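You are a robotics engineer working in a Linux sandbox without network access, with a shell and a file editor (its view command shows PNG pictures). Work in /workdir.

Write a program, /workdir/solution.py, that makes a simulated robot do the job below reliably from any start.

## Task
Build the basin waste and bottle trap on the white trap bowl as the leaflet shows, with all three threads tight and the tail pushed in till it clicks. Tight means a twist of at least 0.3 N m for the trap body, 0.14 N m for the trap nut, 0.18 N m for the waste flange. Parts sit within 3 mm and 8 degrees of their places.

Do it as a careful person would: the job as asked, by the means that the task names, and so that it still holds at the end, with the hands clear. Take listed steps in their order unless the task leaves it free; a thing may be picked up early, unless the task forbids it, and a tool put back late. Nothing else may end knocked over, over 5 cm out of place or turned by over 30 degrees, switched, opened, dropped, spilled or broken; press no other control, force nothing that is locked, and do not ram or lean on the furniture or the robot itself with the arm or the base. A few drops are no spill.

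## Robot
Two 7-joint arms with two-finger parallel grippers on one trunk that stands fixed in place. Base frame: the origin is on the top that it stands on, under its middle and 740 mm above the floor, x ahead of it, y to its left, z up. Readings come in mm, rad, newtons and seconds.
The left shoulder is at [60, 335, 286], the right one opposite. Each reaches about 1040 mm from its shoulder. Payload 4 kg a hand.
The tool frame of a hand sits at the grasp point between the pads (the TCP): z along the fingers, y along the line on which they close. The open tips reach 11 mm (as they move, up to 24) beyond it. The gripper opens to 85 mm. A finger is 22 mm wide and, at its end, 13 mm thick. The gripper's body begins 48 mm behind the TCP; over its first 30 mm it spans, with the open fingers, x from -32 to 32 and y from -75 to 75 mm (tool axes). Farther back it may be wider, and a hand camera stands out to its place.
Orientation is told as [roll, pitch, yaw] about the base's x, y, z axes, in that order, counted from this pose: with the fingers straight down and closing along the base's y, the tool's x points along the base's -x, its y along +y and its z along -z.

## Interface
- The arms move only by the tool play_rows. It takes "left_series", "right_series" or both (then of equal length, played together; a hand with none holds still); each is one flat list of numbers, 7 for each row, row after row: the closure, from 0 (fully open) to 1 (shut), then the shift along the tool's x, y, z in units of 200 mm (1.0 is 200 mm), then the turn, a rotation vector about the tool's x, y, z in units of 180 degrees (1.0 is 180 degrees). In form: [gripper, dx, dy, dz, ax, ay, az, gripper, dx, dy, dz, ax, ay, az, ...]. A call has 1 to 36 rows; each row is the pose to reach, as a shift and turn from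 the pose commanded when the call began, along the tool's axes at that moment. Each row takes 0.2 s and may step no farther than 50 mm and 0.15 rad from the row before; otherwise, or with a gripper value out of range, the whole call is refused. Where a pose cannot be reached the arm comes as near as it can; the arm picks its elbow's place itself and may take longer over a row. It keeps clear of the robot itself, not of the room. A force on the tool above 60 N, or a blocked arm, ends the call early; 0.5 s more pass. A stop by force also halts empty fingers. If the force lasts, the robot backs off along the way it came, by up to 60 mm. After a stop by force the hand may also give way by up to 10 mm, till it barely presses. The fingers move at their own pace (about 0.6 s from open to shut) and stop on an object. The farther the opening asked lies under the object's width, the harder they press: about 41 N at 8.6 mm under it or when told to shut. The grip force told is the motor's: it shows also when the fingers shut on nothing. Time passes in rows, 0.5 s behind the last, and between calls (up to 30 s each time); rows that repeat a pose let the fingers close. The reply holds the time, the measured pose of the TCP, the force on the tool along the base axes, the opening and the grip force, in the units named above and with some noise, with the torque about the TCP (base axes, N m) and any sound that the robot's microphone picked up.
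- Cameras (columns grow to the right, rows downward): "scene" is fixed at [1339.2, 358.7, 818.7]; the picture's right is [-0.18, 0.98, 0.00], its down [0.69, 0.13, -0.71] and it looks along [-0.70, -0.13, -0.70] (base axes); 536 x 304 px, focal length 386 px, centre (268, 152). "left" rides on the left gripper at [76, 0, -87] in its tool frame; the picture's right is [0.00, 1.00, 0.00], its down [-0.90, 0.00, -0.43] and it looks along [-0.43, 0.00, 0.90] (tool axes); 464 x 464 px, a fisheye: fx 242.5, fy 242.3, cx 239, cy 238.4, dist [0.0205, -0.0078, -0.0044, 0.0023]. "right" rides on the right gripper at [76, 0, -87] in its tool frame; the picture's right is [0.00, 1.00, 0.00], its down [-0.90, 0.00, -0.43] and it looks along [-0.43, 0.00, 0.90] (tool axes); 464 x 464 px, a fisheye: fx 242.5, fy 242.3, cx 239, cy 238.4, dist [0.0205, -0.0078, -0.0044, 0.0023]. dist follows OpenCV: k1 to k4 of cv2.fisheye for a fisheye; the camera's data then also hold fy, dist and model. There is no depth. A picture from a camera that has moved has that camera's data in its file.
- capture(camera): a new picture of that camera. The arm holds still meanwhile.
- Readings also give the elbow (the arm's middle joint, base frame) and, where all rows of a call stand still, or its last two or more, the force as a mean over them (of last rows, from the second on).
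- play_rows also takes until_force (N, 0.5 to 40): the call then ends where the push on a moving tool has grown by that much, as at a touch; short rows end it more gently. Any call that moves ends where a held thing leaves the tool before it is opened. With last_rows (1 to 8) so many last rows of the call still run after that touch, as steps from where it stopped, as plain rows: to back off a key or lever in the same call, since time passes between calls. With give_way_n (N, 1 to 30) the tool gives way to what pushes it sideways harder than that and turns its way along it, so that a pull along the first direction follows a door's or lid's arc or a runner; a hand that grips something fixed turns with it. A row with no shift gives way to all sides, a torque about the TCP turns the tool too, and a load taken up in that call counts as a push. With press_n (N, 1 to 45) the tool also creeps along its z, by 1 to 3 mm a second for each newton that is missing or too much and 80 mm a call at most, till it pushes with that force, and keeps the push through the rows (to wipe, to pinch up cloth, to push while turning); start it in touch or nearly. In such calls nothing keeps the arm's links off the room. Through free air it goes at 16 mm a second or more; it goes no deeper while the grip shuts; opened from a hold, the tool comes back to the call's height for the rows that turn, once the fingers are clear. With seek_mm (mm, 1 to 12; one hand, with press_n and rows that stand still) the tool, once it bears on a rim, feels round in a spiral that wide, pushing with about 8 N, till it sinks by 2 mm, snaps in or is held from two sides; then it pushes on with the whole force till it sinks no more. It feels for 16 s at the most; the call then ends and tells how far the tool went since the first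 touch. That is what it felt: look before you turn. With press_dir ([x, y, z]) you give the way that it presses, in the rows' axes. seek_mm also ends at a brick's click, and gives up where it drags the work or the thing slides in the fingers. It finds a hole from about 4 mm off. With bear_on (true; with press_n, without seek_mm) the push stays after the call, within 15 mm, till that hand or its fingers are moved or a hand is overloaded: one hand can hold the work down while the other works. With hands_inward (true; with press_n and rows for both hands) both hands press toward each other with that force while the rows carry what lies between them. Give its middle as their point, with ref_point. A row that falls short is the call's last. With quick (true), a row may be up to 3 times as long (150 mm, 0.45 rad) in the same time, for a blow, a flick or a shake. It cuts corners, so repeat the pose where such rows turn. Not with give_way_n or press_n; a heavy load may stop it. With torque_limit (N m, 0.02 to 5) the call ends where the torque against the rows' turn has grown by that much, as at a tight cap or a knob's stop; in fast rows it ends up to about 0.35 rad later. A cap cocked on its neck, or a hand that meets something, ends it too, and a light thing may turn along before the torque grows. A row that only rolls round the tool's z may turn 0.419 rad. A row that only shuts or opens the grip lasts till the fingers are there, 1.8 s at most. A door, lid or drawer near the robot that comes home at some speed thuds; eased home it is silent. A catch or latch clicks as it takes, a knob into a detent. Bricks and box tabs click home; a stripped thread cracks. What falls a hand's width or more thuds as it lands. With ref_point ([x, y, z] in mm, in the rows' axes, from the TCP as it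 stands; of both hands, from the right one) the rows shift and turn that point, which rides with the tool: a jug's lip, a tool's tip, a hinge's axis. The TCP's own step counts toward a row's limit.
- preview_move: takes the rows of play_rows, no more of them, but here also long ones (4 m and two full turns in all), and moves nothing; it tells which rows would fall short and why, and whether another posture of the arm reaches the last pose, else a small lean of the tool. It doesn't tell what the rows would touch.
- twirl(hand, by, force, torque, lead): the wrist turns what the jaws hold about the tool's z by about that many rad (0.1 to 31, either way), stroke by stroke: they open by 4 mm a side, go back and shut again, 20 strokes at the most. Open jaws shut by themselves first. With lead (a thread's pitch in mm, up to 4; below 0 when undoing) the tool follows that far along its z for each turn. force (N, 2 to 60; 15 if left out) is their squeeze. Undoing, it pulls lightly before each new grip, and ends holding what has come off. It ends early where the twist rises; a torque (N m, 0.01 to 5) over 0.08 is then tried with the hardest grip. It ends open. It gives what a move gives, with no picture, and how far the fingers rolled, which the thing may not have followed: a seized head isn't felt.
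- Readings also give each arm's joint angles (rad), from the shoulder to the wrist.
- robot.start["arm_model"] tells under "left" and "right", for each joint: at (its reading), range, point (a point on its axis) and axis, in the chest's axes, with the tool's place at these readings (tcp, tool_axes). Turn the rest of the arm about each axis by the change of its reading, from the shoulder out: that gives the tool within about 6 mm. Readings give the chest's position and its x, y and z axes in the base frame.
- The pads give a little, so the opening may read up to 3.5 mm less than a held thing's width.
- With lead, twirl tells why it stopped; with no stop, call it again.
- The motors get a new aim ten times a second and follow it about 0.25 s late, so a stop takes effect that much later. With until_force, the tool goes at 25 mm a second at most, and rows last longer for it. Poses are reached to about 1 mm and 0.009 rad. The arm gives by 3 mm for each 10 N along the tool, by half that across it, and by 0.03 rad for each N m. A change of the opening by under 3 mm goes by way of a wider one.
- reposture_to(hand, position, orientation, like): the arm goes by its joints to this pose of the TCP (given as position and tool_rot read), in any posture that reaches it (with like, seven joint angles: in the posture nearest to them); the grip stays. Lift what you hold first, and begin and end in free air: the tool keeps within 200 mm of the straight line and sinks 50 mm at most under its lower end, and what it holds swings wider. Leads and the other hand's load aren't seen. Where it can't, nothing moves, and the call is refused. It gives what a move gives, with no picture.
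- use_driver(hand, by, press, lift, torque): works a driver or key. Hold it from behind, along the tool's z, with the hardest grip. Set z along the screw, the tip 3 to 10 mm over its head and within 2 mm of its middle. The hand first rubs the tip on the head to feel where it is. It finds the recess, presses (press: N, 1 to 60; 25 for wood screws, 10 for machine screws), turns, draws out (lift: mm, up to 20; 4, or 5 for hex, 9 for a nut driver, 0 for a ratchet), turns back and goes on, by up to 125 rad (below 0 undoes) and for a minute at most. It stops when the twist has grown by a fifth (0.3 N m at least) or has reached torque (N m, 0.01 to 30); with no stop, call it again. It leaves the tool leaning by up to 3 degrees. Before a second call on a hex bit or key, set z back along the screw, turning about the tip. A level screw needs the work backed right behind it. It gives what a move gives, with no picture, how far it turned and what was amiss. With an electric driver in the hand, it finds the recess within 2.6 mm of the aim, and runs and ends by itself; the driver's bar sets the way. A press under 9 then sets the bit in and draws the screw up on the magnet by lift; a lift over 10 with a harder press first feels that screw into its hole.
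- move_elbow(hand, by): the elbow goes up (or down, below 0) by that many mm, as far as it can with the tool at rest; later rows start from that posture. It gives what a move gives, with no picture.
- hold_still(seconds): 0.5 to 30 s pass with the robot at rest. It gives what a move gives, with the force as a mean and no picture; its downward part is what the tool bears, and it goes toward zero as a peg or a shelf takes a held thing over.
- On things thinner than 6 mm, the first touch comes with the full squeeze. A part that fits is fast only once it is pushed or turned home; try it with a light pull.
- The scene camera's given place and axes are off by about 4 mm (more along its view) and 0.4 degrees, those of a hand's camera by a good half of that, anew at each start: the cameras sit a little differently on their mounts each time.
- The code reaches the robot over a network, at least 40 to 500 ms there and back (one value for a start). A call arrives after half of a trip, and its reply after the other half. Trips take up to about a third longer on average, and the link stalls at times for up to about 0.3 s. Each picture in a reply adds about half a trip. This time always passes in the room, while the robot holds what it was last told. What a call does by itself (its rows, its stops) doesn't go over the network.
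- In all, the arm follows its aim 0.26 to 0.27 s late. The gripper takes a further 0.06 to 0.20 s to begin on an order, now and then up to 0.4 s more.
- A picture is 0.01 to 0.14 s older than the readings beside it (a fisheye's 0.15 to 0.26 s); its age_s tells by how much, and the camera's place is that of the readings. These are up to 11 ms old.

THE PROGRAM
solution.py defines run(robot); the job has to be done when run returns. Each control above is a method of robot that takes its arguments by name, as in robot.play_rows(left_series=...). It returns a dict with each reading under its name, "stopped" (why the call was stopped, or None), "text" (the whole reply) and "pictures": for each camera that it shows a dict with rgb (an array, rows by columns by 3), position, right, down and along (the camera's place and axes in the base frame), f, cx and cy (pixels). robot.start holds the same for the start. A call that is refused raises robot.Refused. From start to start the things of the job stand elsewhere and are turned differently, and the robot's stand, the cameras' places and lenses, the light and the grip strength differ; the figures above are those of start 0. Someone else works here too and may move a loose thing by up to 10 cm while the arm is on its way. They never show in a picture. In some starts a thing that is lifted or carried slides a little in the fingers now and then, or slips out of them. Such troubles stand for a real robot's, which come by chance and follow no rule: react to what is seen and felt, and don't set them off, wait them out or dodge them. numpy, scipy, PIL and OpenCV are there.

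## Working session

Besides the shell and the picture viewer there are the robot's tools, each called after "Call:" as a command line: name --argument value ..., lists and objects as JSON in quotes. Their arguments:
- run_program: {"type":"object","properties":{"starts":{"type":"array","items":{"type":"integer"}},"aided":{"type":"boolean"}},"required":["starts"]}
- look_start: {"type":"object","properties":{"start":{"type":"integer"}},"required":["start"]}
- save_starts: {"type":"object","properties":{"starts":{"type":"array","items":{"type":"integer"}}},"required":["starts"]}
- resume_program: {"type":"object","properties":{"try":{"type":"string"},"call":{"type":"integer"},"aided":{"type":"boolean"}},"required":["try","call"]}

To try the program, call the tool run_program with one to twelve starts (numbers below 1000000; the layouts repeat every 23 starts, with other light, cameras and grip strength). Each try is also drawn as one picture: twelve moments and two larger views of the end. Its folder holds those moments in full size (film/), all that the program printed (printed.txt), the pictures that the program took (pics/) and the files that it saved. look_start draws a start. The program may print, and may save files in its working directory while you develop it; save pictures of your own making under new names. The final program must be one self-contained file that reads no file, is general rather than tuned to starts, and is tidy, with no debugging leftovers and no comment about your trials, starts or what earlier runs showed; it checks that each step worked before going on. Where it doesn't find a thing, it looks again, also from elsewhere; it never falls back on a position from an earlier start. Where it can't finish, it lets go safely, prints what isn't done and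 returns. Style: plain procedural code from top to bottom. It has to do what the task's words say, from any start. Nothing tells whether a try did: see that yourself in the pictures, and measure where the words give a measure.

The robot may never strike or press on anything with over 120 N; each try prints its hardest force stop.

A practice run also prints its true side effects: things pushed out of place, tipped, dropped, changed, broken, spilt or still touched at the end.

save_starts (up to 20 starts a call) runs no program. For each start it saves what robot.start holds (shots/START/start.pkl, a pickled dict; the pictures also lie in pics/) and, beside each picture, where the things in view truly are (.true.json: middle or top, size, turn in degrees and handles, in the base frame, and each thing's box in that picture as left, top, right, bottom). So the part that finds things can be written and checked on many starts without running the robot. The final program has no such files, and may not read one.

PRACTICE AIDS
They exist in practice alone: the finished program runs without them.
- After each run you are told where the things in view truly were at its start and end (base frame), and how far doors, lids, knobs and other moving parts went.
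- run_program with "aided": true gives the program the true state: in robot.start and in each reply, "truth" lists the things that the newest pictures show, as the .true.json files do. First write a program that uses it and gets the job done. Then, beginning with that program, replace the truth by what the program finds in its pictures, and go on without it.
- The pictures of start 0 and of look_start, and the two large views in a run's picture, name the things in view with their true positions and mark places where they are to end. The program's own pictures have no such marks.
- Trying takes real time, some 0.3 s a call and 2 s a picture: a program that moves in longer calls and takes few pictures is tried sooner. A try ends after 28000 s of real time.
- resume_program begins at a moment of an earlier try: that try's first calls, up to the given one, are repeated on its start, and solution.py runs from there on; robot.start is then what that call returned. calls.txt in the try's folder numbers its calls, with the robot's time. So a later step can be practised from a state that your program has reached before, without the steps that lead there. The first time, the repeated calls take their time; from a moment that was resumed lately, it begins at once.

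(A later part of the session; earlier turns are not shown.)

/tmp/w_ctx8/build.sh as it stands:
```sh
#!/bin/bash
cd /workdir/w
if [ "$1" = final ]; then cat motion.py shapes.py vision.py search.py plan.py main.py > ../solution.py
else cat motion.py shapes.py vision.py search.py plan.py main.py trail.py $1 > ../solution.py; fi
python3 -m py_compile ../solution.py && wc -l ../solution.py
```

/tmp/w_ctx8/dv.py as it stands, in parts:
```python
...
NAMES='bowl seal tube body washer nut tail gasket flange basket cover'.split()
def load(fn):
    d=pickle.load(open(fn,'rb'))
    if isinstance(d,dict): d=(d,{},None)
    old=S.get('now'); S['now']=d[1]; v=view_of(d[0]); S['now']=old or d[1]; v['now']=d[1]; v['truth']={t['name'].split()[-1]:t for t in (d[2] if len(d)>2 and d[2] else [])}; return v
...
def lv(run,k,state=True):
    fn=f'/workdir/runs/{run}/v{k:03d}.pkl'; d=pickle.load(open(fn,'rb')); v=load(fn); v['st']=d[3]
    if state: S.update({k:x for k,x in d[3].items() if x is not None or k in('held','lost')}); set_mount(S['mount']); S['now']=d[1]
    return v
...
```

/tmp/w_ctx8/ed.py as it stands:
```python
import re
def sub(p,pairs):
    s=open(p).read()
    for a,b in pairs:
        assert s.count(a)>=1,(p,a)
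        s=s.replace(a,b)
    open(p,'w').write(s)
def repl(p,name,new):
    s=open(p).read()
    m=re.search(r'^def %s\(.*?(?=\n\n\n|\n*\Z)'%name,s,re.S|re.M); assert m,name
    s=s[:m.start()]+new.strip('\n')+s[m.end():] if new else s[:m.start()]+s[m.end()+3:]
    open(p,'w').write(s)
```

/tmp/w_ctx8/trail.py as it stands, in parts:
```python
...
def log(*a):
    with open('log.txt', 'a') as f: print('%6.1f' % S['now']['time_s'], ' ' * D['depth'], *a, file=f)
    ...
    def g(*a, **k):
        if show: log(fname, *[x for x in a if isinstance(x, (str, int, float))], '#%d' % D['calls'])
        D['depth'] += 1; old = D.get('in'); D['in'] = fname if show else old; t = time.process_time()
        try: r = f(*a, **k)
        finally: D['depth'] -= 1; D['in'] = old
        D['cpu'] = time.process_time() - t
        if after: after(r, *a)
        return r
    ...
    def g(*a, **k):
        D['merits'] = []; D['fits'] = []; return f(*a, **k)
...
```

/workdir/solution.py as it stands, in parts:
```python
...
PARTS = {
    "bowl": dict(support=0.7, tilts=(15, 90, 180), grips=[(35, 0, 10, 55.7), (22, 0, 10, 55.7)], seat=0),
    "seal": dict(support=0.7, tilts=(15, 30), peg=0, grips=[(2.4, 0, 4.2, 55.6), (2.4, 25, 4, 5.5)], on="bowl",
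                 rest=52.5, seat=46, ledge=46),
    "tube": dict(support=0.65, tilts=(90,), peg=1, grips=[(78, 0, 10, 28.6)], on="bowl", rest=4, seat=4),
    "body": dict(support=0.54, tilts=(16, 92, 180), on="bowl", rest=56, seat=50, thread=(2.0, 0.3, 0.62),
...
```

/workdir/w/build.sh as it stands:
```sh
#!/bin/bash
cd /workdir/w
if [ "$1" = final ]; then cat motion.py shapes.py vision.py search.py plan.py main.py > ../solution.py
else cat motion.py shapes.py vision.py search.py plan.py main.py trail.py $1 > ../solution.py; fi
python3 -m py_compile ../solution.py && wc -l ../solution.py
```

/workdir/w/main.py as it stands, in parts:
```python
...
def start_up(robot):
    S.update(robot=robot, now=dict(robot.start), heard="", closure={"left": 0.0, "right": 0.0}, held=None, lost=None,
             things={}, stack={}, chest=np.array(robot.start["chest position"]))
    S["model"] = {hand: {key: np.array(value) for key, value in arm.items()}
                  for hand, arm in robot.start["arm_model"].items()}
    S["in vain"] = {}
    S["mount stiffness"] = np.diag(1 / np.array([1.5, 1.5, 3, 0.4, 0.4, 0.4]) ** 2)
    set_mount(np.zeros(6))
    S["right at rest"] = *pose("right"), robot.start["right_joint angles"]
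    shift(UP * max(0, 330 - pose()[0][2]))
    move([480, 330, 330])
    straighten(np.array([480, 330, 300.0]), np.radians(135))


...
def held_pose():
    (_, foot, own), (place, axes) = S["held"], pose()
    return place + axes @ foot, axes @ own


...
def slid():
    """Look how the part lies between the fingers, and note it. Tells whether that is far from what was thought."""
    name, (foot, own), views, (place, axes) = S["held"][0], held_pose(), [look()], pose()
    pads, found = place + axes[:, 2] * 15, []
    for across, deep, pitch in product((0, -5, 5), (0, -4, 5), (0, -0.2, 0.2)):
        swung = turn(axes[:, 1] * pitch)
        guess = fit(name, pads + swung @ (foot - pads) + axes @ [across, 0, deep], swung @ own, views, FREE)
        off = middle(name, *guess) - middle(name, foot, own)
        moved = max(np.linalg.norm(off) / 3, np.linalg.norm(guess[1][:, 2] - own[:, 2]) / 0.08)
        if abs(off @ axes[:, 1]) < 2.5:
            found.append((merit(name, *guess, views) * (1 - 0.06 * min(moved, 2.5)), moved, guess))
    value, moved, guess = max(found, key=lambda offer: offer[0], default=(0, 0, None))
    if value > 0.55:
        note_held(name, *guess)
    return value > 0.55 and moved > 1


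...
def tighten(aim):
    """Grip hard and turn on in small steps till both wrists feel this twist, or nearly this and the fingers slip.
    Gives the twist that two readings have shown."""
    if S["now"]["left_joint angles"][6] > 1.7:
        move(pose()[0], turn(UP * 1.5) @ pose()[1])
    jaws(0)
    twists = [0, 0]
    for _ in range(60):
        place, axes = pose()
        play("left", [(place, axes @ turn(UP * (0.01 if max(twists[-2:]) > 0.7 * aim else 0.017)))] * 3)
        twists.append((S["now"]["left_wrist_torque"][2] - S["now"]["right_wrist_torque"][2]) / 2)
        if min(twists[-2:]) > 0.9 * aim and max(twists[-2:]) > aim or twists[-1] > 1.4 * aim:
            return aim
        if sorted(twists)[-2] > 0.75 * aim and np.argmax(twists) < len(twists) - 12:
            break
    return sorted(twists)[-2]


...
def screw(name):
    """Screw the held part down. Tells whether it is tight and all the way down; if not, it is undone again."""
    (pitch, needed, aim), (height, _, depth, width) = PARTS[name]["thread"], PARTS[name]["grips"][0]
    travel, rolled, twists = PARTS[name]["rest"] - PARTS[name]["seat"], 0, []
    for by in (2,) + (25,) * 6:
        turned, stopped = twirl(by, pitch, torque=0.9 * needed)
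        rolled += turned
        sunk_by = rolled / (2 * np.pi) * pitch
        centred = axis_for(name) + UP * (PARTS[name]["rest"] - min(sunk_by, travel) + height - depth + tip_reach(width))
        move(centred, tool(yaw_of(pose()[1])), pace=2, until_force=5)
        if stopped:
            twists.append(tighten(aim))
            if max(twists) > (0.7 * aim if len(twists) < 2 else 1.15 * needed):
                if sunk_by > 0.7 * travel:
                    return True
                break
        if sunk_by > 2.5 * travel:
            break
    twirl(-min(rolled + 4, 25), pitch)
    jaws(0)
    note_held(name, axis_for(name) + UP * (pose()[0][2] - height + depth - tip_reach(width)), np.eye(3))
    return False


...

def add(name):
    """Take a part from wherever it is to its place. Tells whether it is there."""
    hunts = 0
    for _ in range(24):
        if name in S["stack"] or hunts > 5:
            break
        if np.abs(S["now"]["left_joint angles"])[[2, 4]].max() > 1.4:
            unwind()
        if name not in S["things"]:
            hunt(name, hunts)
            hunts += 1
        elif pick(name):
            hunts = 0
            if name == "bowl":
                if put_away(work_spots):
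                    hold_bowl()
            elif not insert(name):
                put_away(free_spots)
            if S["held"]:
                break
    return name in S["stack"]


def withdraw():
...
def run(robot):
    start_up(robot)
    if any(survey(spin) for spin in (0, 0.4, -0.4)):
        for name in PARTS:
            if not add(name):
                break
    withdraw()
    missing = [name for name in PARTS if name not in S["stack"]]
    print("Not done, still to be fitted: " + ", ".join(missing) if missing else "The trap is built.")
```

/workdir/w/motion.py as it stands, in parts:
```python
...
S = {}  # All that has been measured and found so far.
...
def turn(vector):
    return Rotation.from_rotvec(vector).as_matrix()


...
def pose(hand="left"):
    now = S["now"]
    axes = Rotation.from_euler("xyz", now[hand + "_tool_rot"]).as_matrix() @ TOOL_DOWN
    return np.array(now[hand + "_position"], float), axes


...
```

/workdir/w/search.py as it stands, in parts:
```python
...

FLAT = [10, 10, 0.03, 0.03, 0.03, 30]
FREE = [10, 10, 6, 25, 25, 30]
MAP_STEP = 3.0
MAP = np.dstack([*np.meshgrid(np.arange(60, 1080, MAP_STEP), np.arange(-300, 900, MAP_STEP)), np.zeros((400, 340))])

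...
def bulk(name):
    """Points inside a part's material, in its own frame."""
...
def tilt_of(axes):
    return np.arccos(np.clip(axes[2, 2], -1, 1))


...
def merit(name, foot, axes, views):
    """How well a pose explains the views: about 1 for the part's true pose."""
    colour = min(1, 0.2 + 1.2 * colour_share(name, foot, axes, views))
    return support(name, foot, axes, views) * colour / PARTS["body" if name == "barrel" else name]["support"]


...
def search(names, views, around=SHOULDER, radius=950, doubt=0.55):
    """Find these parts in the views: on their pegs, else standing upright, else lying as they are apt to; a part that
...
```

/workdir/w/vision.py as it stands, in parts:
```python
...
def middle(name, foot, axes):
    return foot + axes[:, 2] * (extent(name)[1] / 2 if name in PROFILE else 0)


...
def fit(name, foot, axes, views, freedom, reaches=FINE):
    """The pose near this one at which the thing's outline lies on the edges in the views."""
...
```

```bash
cd /workdir && cat > w/t50.py <<'E'
# offline replay of slid(): candidates and errors against truth
exec(open('w/dv.py').read())
import re
OUT=[]
for d in sorted(sum((glob.glob('runs/%s_start*'%r) for r in sys.argv[1].split(',')),[])):
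    run=d[5:]; k=None; first=False
    for l in open(d+'/log.txt'):
        m=re.search(r'look v(\d+)',l)
        if m: k=int(m[1])
        if 'picked held' in l: first=True
        if re.search(r' slid (True|False)',l) and os.path.exists(f'{d}/v{k:03d}.pkl'):
            try: v=lv(run,k)
            except Exception: continue
            was=first; first=False
            if not S['held']: continue
            name=S['held'][0]
            if name not in v['truth']: continue
            (foot,own),views,(place,axes)=held_pose(),[v],pose()
            pads=place+axes[:,2]*15; C=[]
            def add_(g,tag):
                off=middle(name,*g)-middle(name,foot,own)
                moved=max(np.linalg.norm(off)/3,np.linalg.norm(g[1][:,2]-own[:,2])/0.08)
                C.append(dict(tag=tag,m=merit(name,*g,views),moved=moved,side=abs(off@axes[:,1]),g=g))
            for across,deep,pitch in product((0,-5,5),(0,-4,5),(0,-.2,.2)):
                sw=turn(axes[:,1]*pitch)
                add_(fit(name,pads+sw@(foot-pads)+axes@[across,0,deep],sw@own,views,FREE),'free')
            for tag,fr in (('t1',[.3,.3,.15,.3,.3,30]),('t2',[.15,.15,.08,.15,.15,30]),('t3',[1,1,.1,.2,.2,30])):
                add_(fit(name,foot,own,views,fr),tag)
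            OUT.append(dict(run=run,k=k,name=name,first=was,C=C,prior=(foot,own),truth=v['truth'][name]))
pickle.dump(OUT,open('/tmp/slid_%s.pkl'%sys.argv[1],'wb')); print(len(OUT))
E
(time timeout 560 python3 w/t50.py 027) 2>&1 | tail -4 & (timeout 560 python3 w/t50.py 024,023 2>&1 | tail -3); wait
```

```text
real	1m29.869s
user	1m28.851s
sys	0m0.302s
227
```

```bash
cd /workdir && cat > w/t51.py <<'E'
exec(open('w/dv.py').read())
O=sum((pickle.load(open(f,'rb')) for f in glob.glob('/tmp/slid_*.pkl')),[])
def err(o,g):
    n=o['name']; t=o['truth']; P=g[0]+bulk(n)@g[1].T
    c=(P.min(0)+P.max(0))/2 if n=='body' else middle(n,*g)
    return np.linalg.norm((c-t['centre'])[:2]), c[2]-t['centre'][2], abs(np.degrees(tilt_of(g[1]))-t['tilt'])
def choose(o,tags,pen=.06):
    F=[(c['m']*(1-pen*min(c['moved'],2.5)),c['moved'],c['g'],c['tag']) for c in o['C'] if c['tag'] in tags and c['side']<2.5]
    v,mv,g,tag=max(F,key=lambda x:x[0],default=(0,0,None,''))
    return (g,mv,tag,v) if v>.55 else (o['prior'],0,'none',v)
if __name__=='__main__':
  for name in NAMES:
    L=[o for o in O if o['name']==name and o['first']]
    s='%-7s n%3d'%(name,len(L))
    for lab,tags,pen in (('prior',(),0),('now',('free',),.06),('t1',('free','t1'),.06),('t2',('free','t2'),.06),('t3',('free','t3'),.06),('t1.1',('free','t1'),.1)):
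        E=np.array([err(o,choose(o,tags,pen)[0]) for o in L]); s+=' | %s %.2f %.2f %.1f b%d'%(lab,E[:,0].mean(),abs(E[:,1]).mean(),E[:,2].mean(),((E[:,0]>1.5)|(abs(E[:,1])>2)|(E[:,2]>3.5)).sum())
    print(s)
  for o in O:
    if o['name']=='basket' and o['first']:
        g,mv,tag,v=choose(o,('free',)); ep=err(o,o['prior']); e=err(o,g)
        if mv>.6 or ep[0]>1.5 or abs(ep[1])>2: print(o['run'],o['k'],'prior err',np.array(ep),'now',np.array(e),'mv %.1f v %.2f'%(mv,v),' '.join('%s %.2f'%(c['tag'],c['m']) for c in o['C'][-3:]),'best %.2f'%max(c['m'] for c in o['C']))
E
python3 w/t51.py
```

```text
bowl    n 38 | prior 0.59 0.54 0.2 b2 | now 0.55 0.67 0.3 b0 | t1 0.55 0.67 0.3 b0 | t2 0.55 0.67 0.3 b0 | t3 0.55 0.67 0.3 b0 | t1.1 0.55 0.68 0.3 b0
seal    n 31 | prior 0.62 2.27 1.5 b17 | now 0.60 0.73 0.3 b0 | t1 0.60 0.73 0.3 b0 | t2 0.60 0.73 0.3 b0 | t3 0.60 0.73 0.3 b0 | t1.1 0.60 0.72 0.3 b0
tube    n 30 | prior 0.58 0.32 0.3 b0 | now 0.58 0.52 0.5 b0 | t1 0.58 0.51 0.4 b0 | t2 0.58 0.52 0.5 b0 | t3 0.58 0.52 0.5 b0 | t1.1 0.57 0.50 0.4 b0
body    n 35 | prior 2.56 0.60 0.3 b33 | now 2.66 0.67 0.4 b33 | t1 2.69 0.66 0.3 b33 | t2 2.68 0.65 0.3 b33 | t3 2.69 0.64 0.3 b33 | t1.1 2.69 0.59 0.3 b33
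washer  n 31 | prior 0.61 1.11 1.6 b6 | now 0.56 0.63 0.4 b1 | t1 0.57 0.61 0.5 b1 | t2 0.57 0.61 0.5 b1 | t3 0.57 0.61 0.5 b1 | t1.1 0.56 0.60 0.5 b1
nut     n 33 | prior 0.61 0.76 0.4 b1 | now 0.40 0.34 0.5 b0 | t1 0.41 0.34 0.5 b0 | t2 0.40 0.34 0.5 b0 | t3 0.41 0.35 0.5 b0 | t1.1 0.41 0.34 0.5 b0
tail    n 29 | prior 0.62 0.27 0.2 b0 | now 0.52 0.72 0.3 b0 | t1 0.52 0.71 0.3 b0 | t2 0.52 0.71 0.3 b0 | t3 0.52 0.72 0.3 b0 | t1.1 0.52 0.71 0.3 b0
gasket  n 29 | prior 0.60 1.23 2.1 b7 | now 0.58 0.74 0.3 b0 | t1 0.58 0.74 0.3 b0 | t2 0.58 0.74 0.3 b0 | t3 0.58 0.74 0.3 b0 | t1.1 0.57 0.73 0.3 b0
flange  n 33 | prior 0.67 0.66 0.6 b1 | now 0.68 0.41 1.2 b1 | t1 0.68 0.41 1.2 b1 | t2 0.68 0.41 1.2 b1 | t3 0.68 0.41 1.2 b1 | t1.1 0.66 0.41 1.0 b0
basket  n 35 | prior 0.58 0.32 0.3 b0 | now 0.73 1.17 1.7 b8 | t1 0.67 0.96 1.5 b6 | t2 0.66 1.00 1.5 b6 | t3 0.57 0.66 1.1 b3 | t1.1 0.57 0.69 0.9 b3
cover   n 29 | prior 0.55 0.31 0.6 b0 | now 0.64 0.51 0.9 b3 | t1 0.64 0.52 0.9 b3 | t2 0.64 0.52 0.9 b3 | t3 0.64 0.52 0.9 b3 | t1.1 0.58 0.41 0.7 b0
023_start88 60 prior err [ 0.79 -1.39  0.21] now [1.38 1.41 1.11] mv 1.0 v 0.78 t1 0.69 t2 0.60 t3 0.81 best 0.87
023_start91 69 prior err [0.54 0.01 0.11] now [1.45 3.38 5.21] mv 1.2 v 0.82 t1 0.80 t2 0.80 t3 0.81 best 0.88
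024_start109 63 prior err [ 0.37 -0.31  0.2 ] now [ 0.29 -0.39  3.93] mv 0.9 v 0.80 t1 0.74 t2 0.73 t3 0.76 best 0.84
024_start93 65 prior err [ 0.38 -0.29  0.23] now [ 0.14 -2.34  0.92] mv 0.7 v 0.72 t1 0.69 t2 0.65 t3 0.74 best 0.80
027_start138 66 prior err [0.12 0.39 0.18] now [1.63 3.51 0.53] mv 1.2 v 0.77 t1 0.81 t2 0.80 t3 0.81 best 0.83
027_start138 75 prior err [ 0.54 -0.4   0.31] now [1.7  3.73 6.56] mv 1.5 v 0.77 t1 0.76 t2 0.70 t3 0.78 best 0.84
027_start146 60 prior err [ 0.7  -0.1   0.11] now [ 0.97 -1.83  7.98] mv 1.7 v 0.77 t1 0.72 t2 0.71 t3 0.73 best 0.85
027_start147 73 prior err [0.68 0.5  0.83] now [1.51 3.9  4.92] mv 1.3 v 0.85 t1 0.85 t2 0.84 t3 0.85 best 0.92
027_start147 81 prior err [ 0.37 -0.    0.23] now [0.55 2.05 4.16] mv 1.0 v 0.87 t1 0.88 t2 0.87 t3 0.88 best 0.92
```

```bash
cd /workdir && cat > w/t52.py <<'E'
__name__='x'
exec(open('w/t51.py').read())
for first in (True,False):
  for name in NAMES:
    L=[o for o in O if o['name']==name and o['first']==first]
    if not L or name=='body': continue
    s='%-7s n%3d'%(name,len(L))
    for lab,tags,pen in (('now',('free',),.06),('t3.08',('free','t3'),.08),('t3.1',('free','t3'),.1),('t3.13',('free','t3'),.13),('t3.16',('free','t3'),.16)):
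        R=[choose(o,tags,pen) for o in L]
        E=np.array([err(o,r[0]) for o,r in zip(L,R)]); s+=' | %s %.2f %.2f %.1f b%d n%d'%(lab,E[:,0].mean(),abs(E[:,1]).mean(),E[:,2].mean(),((E[:,0]>1.5)|(abs(E[:,1])>2)|(E[:,2]>3.5)).sum(),sum(r[2]=='none' for r in R))
    print(s)
print('real slides: merit of best / unchanged')
for o in O:
    ep=err(o,o['prior'])
    if o['name']!='body' and (ep[0]>2 or abs(ep[1])>2.5 or ep[2]>4.5):
        g,mv,tag,v=choose(o,('free',)); print(o['name'][:3],'%.1f %.2f/%.2f'%(mv,v/(1-.06*min(mv,2.5)),o['C'][-1]['m']),end='; ')
E
python3 w/t52.py
```

```text
bowl    n 38 | now 0.55 0.67 0.3 b0 n0 | t3.08 0.55 0.67 0.3 b0 n0 | t3.1 0.55 0.68 0.3 b0 n0 | t3.13 0.55 0.67 0.3 b0 n0 | t3.16 0.55 0.67 0.3 b0 n0
seal    n 31 | now 0.60 0.73 0.3 b0 n0 | t3.08 0.60 0.72 0.3 b0 n0 | t3.1 0.60 0.72 0.3 b0 n0 | t3.13 0.60 0.71 0.3 b0 n0 | t3.16 0.58 0.68 0.3 b0 n0
tube    n 30 | now 0.58 0.52 0.5 b0 n0 | t3.08 0.57 0.51 0.5 b0 n0 | t3.1 0.57 0.51 0.5 b0 n0 | t3.13 0.53 0.42 0.5 b0 n0 | t3.16 0.53 0.41 0.5 b0 n0
washer  n 31 | now 0.56 0.63 0.4 b1 n0 | t3.08 0.57 0.61 0.5 b1 n0 | t3.1 0.56 0.58 0.5 b1 n0 | t3.13 0.58 0.62 0.5 b1 n0 | t3.16 0.58 0.62 0.5 b1 n0
nut     n 33 | now 0.40 0.34 0.5 b0 n0 | t3.08 0.41 0.35 0.5 b0 n0 | t3.1 0.41 0.35 0.5 b0 n0 | t3.13 0.41 0.35 0.5 b0 n0 | t3.16 0.39 0.36 0.5 b0 n0
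tail    n 29 | now 0.52 0.72 0.3 b0 n0 | t3.08 0.52 0.72 0.3 b0 n0 | t3.1 0.51 0.70 0.3 b0 n0 | t3.13 0.52 0.68 0.3 b0 n0 | t3.16 0.51 0.67 0.3 b0 n0
gasket  n 29 | now 0.58 0.74 0.3 b0 n0 | t3.08 0.57 0.74 0.3 b0 n0 | t3.1 0.57 0.73 0.3 b0 n0 | t3.13 0.55 0.69 0.3 b0 n0 | t3.16 0.55 0.69 0.3 b0 n0
flange  n 33 | now 0.68 0.41 1.2 b1 n0 | t3.08 0.67 0.42 1.1 b1 n0 | t3.1 0.66 0.41 1.0 b0 n0 | t3.13 0.65 0.41 0.9 b0 n0 | t3.16 0.64 0.39 0.9 b0 n0
basket  n 35 | now 0.73 1.17 1.7 b8 n2 | t3.08 0.54 0.54 1.0 b2 n2 | t3.1 0.52 0.52 0.7 b2 n2 | t3.13 0.51 0.44 0.7 b1 n2 | t3.16 0.50 0.39 0.5 b0 n3
cover   n 29 | now 0.64 0.51 0.9 b3 n0 | t3.08 0.58 0.45 0.8 b2 n0 | t3.1 0.57 0.41 0.6 b0 n0 | t3.13 0.53 0.36 0.6 b0 n0 | t3.16 0.52 0.36 0.6 b0 n0
bowl    n  1 | now 0.70 1.26 0.4 b0 n0 | t3.08 0.72 1.32 0.5 b0 n0 | t3.1 0.72 1.32 0.5 b0 n0 | t3.13 0.72 1.32 0.5 b0 n0 | t3.16 0.72 1.32 0.5 b0 n0
seal    n 11 | now 0.67 0.90 0.5 b0 n0 | t3.08 0.64 0.84 0.5 b0 n0 | t3.1 0.64 0.82 0.5 b0 n0 | t3.13 0.64 0.82 0.5 b0 n0 | t3.16 0.64 0.82 0.5 b0 n0
washer  n  1 | now 0.58 0.42 0.0 b0 n0 | t3.08 0.53 1.05 0.9 b0 n0 | t3.1 0.53 1.05 0.9 b0 n0 | t3.13 0.53 1.05 0.9 b0 n0 | t3.16 0.53 1.05 0.9 b0 n0
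nut     n  1 | now 0.07 0.14 0.2 b0 n0 | t3.08 0.13 0.24 0.1 b0 n0 | t3.1 0.13 0.24 0.1 b0 n0 | t3.13 0.13 0.24 0.1 b0 n0 | t3.16 0.13 0.24 0.1 b0 n0
gasket  n  2 | now 0.69 0.56 0.3 b0 n0 | t3.08 0.67 0.50 0.2 b0 n0 | t3.1 0.67 0.50 0.2 b0 n0 | t3.13 0.74 0.60 0.3 b0 n0 | t3.16 0.74 0.60 0.3 b0 n0
flange  n  1 | now 0.88 0.77 5.9 b1 n0 | t3.08 0.90 0.59 5.7 b1 n0 | t3.1 0.90 0.59 5.7 b1 n0 | t3.13 0.90 0.59 5.7 b1 n0 | t3.16 0.90 0.59 5.7 b1 n0
basket  n 18 | now 1.59 3.37 1.7 b10 n0 | t3.08 1.49 3.30 2.5 b12 n0 | t3.1 1.49 3.30 2.5 b12 n0 | t3.13 1.60 3.56 2.5 b13 n0 | t3.16 1.50 3.30 2.8 b14 n0
cover   n  1 | now 0.70 0.33 0.1 b0 n0 | t3.08 1.98 0.89 3.8 b1 n0 | t3.1 1.98 0.89 3.8 b1 n0 | t3.13 1.98 0.89 3.8 b1 n0 | t3.16 1.98 0.89 3.8 b1 n0
real slides: merit of best / unchanged
sea 1.2 0.87/0.52; bow 1.8 0.98/0.47; sea 1.7 0.94/0.41; bas 1.0 0.92/0.88; sea 1.0 0.96/0.68; gas 1.5 1.01/0.59; sea 1.1 0.97/0.55; fla 0.1 1.09/1.09; nut 2.0 0.95/0.27; was 1.1 1.00/0.76; sea 1.0 0.92/0.48; was 0.8 0.97/0.67; sea 1.2 0.89/0.61; sea 0.8 0.89/0.61; bas 0.7 0.85/0.79; bas 0.9 0.85/0.76; bas 1.2 0.79/0.64; bas 0.4 0.81/0.83; bas 2.5 0.97/0.50; bas 2.3 0.87/0.78; sea 2.8 0.93/0.23; was 0.6 0.86/0.66; sea 1.1 0.91/0.48; bas 0.5 0.73/0.71; bas 0.1 0.85/0.87; sea 1.1 0.94/0.61; bas 1.2 0.90/0.93; bas 0.1 0.93/0.93; bas 1.5 0.93/0.86; 
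```

```bash
cd /workdir && python3 - <<'E'
exec(open('w/ed.py').read())
sub('w/search.py',[("FREE = [10, 10, 6, 25, 25, 30]\n","FREE = [10, 10, 6, 25, 25, 30]\nFIRM = [1, 1, 0.1, 0.2, 0.2, 30]\n"),
("FLAT = [10, 10","# How far a fit may shift and turn a thing: one that stands flat, one that lies anyhow, one that is firmly held.\nFLAT = [10, 10")])
sub('w/main.py',[("""    pads, found = place + axes[:, 2] * 15, []
""","""    pads, guesses, found = place + axes[:, 2] * 15, [fit(name, foot, own, views, FIRM)], []
"""),
("""        guess = fit(name, pads + swung @ (foot - pads) + axes @ [across, 0, deep], swung @ own, views, FREE)
""","""        guesses.append(fit(name, pads + swung @ (foot - pads) + axes @ [across, 0, deep], swung @ own, views, FREE))
    for guess in guesses:
"""),
("(1 - 0.06 * min(moved, 2.5))","(1 - 0.13 * min(moved, 1.5))")])
E
cat > w/t53.py <<'E'
# the real slid() replayed on stored views: errors against truth
exec(open('w/dv.py').read())
O=sum((pickle.load(open(f,'rb')) for f in glob.glob('/tmp/slid_*.pkl')),[])
R={}
for o in O[int(sys.argv[1])::2]:
    if not o['first'] or o['name'] in('body','bowl','tube','tail'): continue
    v=lv(o['run'],o['k']); look=lambda: v; r=slid(); g=held_pose(); t=o['truth']; c=middle(o['name'],*g)
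    e=np.linalg.norm((c-t['centre'])[:2]), abs(c[2]-t['centre'][2]), abs(np.degrees(tilt_of(g[1]))-t['tilt'])
    R.setdefault(o['name'],[]).append(e+(r,))
for n,E in R.items():
    E=np.array(E); print(n,len(E),E.mean(0),'max',E.max(0)[:3])
E
(timeout 500 python3 w/t53.py 0 > /tmp/a0) & timeout 500 python3 w/t53.py 1 > /tmp/a1; wait; cat /tmp/a0 /tmp/a1
```

```text
nut 14 [0.35 0.24 0.47 0.  ] max [0.68 0.66 0.99]
gasket 12 [0.59 0.76 0.31 0.17] max [1.09 1.35 0.49]
basket 11 [0.41 0.54 0.5  0.  ] max [0.73 1.69 1.65]
seal 17 [0.65 0.76 0.28 0.41] max [0.97 1.27 0.74]
flange 22 [0.7  0.38 1.06 0.  ] max [1.26 1.03 2.21]
cover 20 [0.62 0.32 0.59 0.  ] max [1.23 1.03 1.54]
washer 17 [0.52 0.67 0.48 0.06] max [1.42 1.78 1.57]
seal 14 [0.53 0.66 0.3  0.29] max [1.03 1.26 0.59]
washer 14 [0.64 0.56 0.56 0.  ] max [2.52 1.95 1.45]
flange 11 [0.55 0.45 0.72 0.  ] max [1.05 1.12 1.58]
cover 9 [0.34 0.46 0.67 0.  ] max [0.67 0.83 1.27]
basket 24 [0.55 0.39 0.78 0.  ] max [1.21 1.13 3.93]
nut 19 [0.46 0.42 0.51 0.05] max [0.86 0.93 0.96]
gasket 17 [0.52 0.63 0.3  0.  ] max [0.9  1.13 1.22]
```

```bash
cd /workdir && for s in 142 143 147; do echo == $s; grep -n -A14 "left the tool" runs/027_start$s/log.txt | cut -c1-200 | sed 's/  */ /g' | grep -v "look v" | head -26; done
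```

```text
== 142
42: 246.6 > play_rows {'until_force': 8} left [409.0, 30.5, 86.5] F [0.6, 0.0, 0.5] Mz -0.02 0.0 w 0.5 j [0.3 0.2] stopped in row 2 (left hand): the held thing left the tool; the commanded pose 
43- 246.6 GO FAILED [408.7 31.0 70.1] at [409.0 30.5 86.5]
44- 247.6 hunt bowl 0 #105
49- 267.5 search True cpu 1 mount [-0.77 -0.99 3.55 -0.07 0.17 -0.19] bowl [409.6 30.5 0.0]
50- 267.5 pick bowl #117
51- 267.5 grasp bowl ('[409.6 30.5 45.0]', 'yaw 135 lean 0 w 56')
54- 279.4 confirm bowl True m 1.05/1.02 [409.4 30.5 0.0] TRUE [410 31] z[0.0, 60.0] T0
55- 279.4 grasp bowl ('[409.4 30.5 45.0]', 'yaw 135 lean 0 w 56')
56- 292.0 picked held [-0.4 -0.2 45.3] pitch -0.2 w 55.4 world [409.6 30.9 30.3]
== 143
210: 908.1 > play_rows {} left [445.1, 149.6, 99.2] F [1.2, -0.9, 2.4] Mz 0.04 0.0 w 0.0 j [ 0. -1.8] stopped in row 9 (left hand): the held thing left the tool; the commanded pose is now the m
211- 908.1 GO FAILED [405.5 30.5 230.9] at [445.1 149.6 99.2]
212- 909.0 hunt flange 0 #432
217- 931.2 search True cpu 1 mount [-0.36 -1.31 3.35 -0.06 0.17 -0.37] flange [475.4 230.8 14.0]
218- 931.2 pick flange #445
219- 931.2 grasp flange ('[475.4 230.8 43.3]', 'yaw -90 lean 0 w 58')
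222- 944.1 confirm flange True m 0.81/0.71 [475.2 230.4 14.0] TRUE [475 231] z[13.0, 34.0] T2
223- 944.1 grasp flange ('[475.2 230.4 43.3]', 'yaw -90 lean 0 w 58')
224- 958.7 picked held [0.7 -2.1 31.5] pitch -0.1 w 59.1 world [473.5 231.6 40.2]
== 147
71: 370.0 > play_rows {'until_force': 20} left [505.3, 438.4, 130.7] F [-0.4, -0.1, -0.1] Mz -0.01 0.0 w 0.0 j [ 0.4 -0.8] stopped in row 5 (left hand): the held thing left the tool; the commande
72- 371.2 picked EMPTY
73- 371.2 hunt body 0 #183
78- 395.9 search True cpu 2 mount [-1.39 1.13 -1.91 -0.22 -0.04 -0.08] body [502.3 449.5 14.0]
79- 395.9 pick body #196
80- 395.9 grasp body ('[502.3 449.5 100.1]', 'yaw -165 lean 0 w 43')
83- 414.0 confirm body True m 0.86/0.82 [501.9 449.3 14.0] TRUE [502 450] z[14.0, 92.0] T0
84- 414.0 grasp body ('[501.9 449.3 100.1]', 'yaw -165 lean 0 w 43')
85- 434.9 picked held [-0.0 0.0 85.8] pitch 0.2 w 42.9 world [501.9 448.8 44.2]
--
87: 438.4 > play_rows {} left [452.8, 223.6, 143.2] F [0.0, -0.6, 0.0] Mz -0.01 0.02 w 0.0 j [ 0.3 -1. ] stopped in row 11 (left hand): the held thing left the tool; the commanded pose is now th
88- 438.4 GO FAILED [410.4 33.2 201.8] at [452.8 223.6 143.2]
89- 439.7 hunt body 0 #213
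94- 464.4 search True cpu 1 mount [-1.4 1.13 -1.85 -0.21 -0.04 -0.08] body [477.3 351.4 14.0]
95- 464.4 pick body #226
96- 464.4 grasp body ('[477.3 351.4 100.1]', 'yaw -75 lean 0 w 43')
99- 477.6 confirm body True m 0.90/0.88 [477.2 351.5 14.0] TRUE [477 351] z[14.0, 92.0] T0
100- 477.6 grasp body ('[477.2 351.5 100.1]', 'yaw -75 lean 0 w 43')
101- 495.1 picked held [0.4 -0.2 85.8] pitch -0.1 w 43.7 world [477.0 351.5 43.6]
```

```bash
cd /workdir && ls runs/027_start140 | grep -v "^v0" ; sed -n '200,204p' runs/027_start140/calls.txt | cut -c1-400; cat w/t41.py; ls runs/027_start140/film runs/027_start140/pics | head -30
```

```text
calls.txt
film
film.png
log.txt
pics
printed.txt
solution.py
table.pkl
200 497.5 s play_rows
201 498.9 s play_rows
202 500.4 s play_rows
203 501.6 s play_rows
204 503.4 s play_rows
import sys,glob,re,pickle
exec(open('w/sg.py').read())
ON=dict(body='bowl',nut='body',flange='tail')
W=lambda a:(a+180)%360-180
for run in sorted(x.split('/')[-1] for x in glob.glob(f'runs/{sys.argv[1]}_*')):
    rel={}
    for kind,n,ks,l in groups(run):
        tr={}
        for k in ks[-2:]: tr.update({t['name'].split()[-1]:t for t in pickle.load(open(f'runs/{run}/v{k:03d}.pkl','rb'))[2] or []})
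        for a,b in ON.items():
            if a in tr and b in tr:
                d=tr[a]['yaw']-tr[b]['yaw']
                if n==a and kind=='slid': rel[a]=[d]
                elif a in rel and kind=='check' and n in('body','nut','flange','cover'): rel[a].append(-W(d-rel[a][0]))
    curves={}
    for l in open(f'runs/{run}/log.txt'):
        m=re.search(r'CURVE (\w+) \w+ (.*)',l)
        if m: curves[m[1]]=' '.join(x.split(':')[1] for x in m[2].split())
    print(run[-2:],' | '.join('%s %s %s'%(n,[int(x) for x in d[1:]],curves.get(n,'')[-(40 if n!='nut' else 11):]) for n,d in rel.items()))
runs/027_start140/film:
00_0s.png
01_33s.png
02_100s.png
03_147s.png
04_188s.png
05_235s.png
06_313s.png
07_453s.png
08_565s.png
09_746s.png
10_974s.png
11_1239s.png

runs/027_start140/pics:
000_left.json
000_left.png
000_right.json
000_right.png
000_scene.json
000_scene.png
008_left.json
008_left.png
012_left.json
012_left.png
017_left.json
017_left.png
021_left.json
021_left.png
024_left.json
```

```bash
cd /workdir && python3 - <<'E'
exec(open('w/ed.py').read())
sub('w/main.py',[
("things={}, stack={}, chest=","things={}, stack={}, twists={}, chest="),
("""    Gives the twist that two readings have shown.\"\"\"""","""    Gives the twist that was reached.\"\"\""""),
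("            return aim\n","            return twists[-1]\n"),
("""                if sunk_by > 0.7 * travel:
                    return True
""","""                if sunk_by > 0.7 * travel:
                    S["twists"][name] = max(twists)
                    return True
"""),
("def add(name):\n",'''def is_fitted(name):
    return name in S["stack"] and ("thread" not in PARTS[name] or name in S["twists"])


def add(name):
'''),
("""                break
    return name in S["stack"]
""","""                break
    return is_fitted(name)
"""),
("""    missing = [name for name in PARTS if name not in S["stack"]]
""","""    for name, twist in S["twists"].items():
        print(f"The {name} is tightened with {twist:.2f} N m.")
    missing = [name for name in PARTS if not is_fitted(name)]
""")])
E
w/build.sh final && awk 'length>120{print FILENAME": "FNR": "length}' solution.py; grep -n "twists" solution.py; grep -n "#" solution.py; cp solution.py /tmp/final_a.py; md5sum solution.py
```

```text
1620 ../solution.py
1181:             things={}, stack={}, twists={}, chest=np.array(robot.start["chest position"]))
1478:    twists = [0, 0]
1481:        play("left", [(place, axes @ turn(UP * (0.01 if max(twists[-2:]) > 0.7 * aim else 0.017)))] * 3)
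1482:        twists.append((S["now"]["left_wrist_torque"][2] - S["now"]["right_wrist_torque"][2]) / 2)
1483:        if min(twists[-2:]) > 0.9 * aim and max(twists[-2:]) > aim or twists[-1] > 1.4 * aim:
1484:            return twists[-1]
1485:        if sorted(twists)[-2] > 0.75 * aim and np.argmax(twists) < len(twists) - 12:
1487:    return sorted(twists)[-2]
1500:    travel, rolled, twists = PARTS[name]["rest"] - PARTS[name]["seat"], 0, []
1508:            twists.append(tighten(aim))
1509:            if max(twists) > (0.7 * aim if len(twists) < 2 else 1.15 * needed):
1511:                    S["twists"][name] = max(twists)
1570:    return name in S["stack"] and ("thread" not in PARTS[name] or name in S["twists"])
1617:    for name, twist in S["twists"].items():
18:S = {}  # All that has been measured and found so far.
21:# ---- Moving the arms ----
192:# ---- The parts ----
194:# Sections of the parts as (radius, height above the foot) corners, in mm.
215:# The board's half length, half width and height; its pegs and cups as (x, y, radius, top); the leaflet's half width,
216:# depth and height.
222:# The parts in the leaflet's order. support: the share of its outline that pictures show as edges. tilts: how it may
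223:# lie, in degrees. grips, the one for fitting it first: (height on its axis, distance from that axis, depth behind the
224:# finger tips, width). on: the part that centres it. rest and seat: the height of its foot when set on and when home.
225:# ledge: the height of the face round a thin ring's place. thread: (pitch, twist needed, twist aimed at).
249:# Hand poses (x, y, z, yaw in degrees, outward lean) whose views together cover the left arm's part of the table.
255:# ---- Fitting outlines to pictures ----
566:# ---- Finding things ----
568:# How far a fit may shift and turn a thing: one that stands flat, one that lies anyhow, one that is firmly held.
897:# ---- Planning ways and grasps ----
1165:# ---- The job ----
cd21d44aa23414554904723c020c6473  solution.py
```

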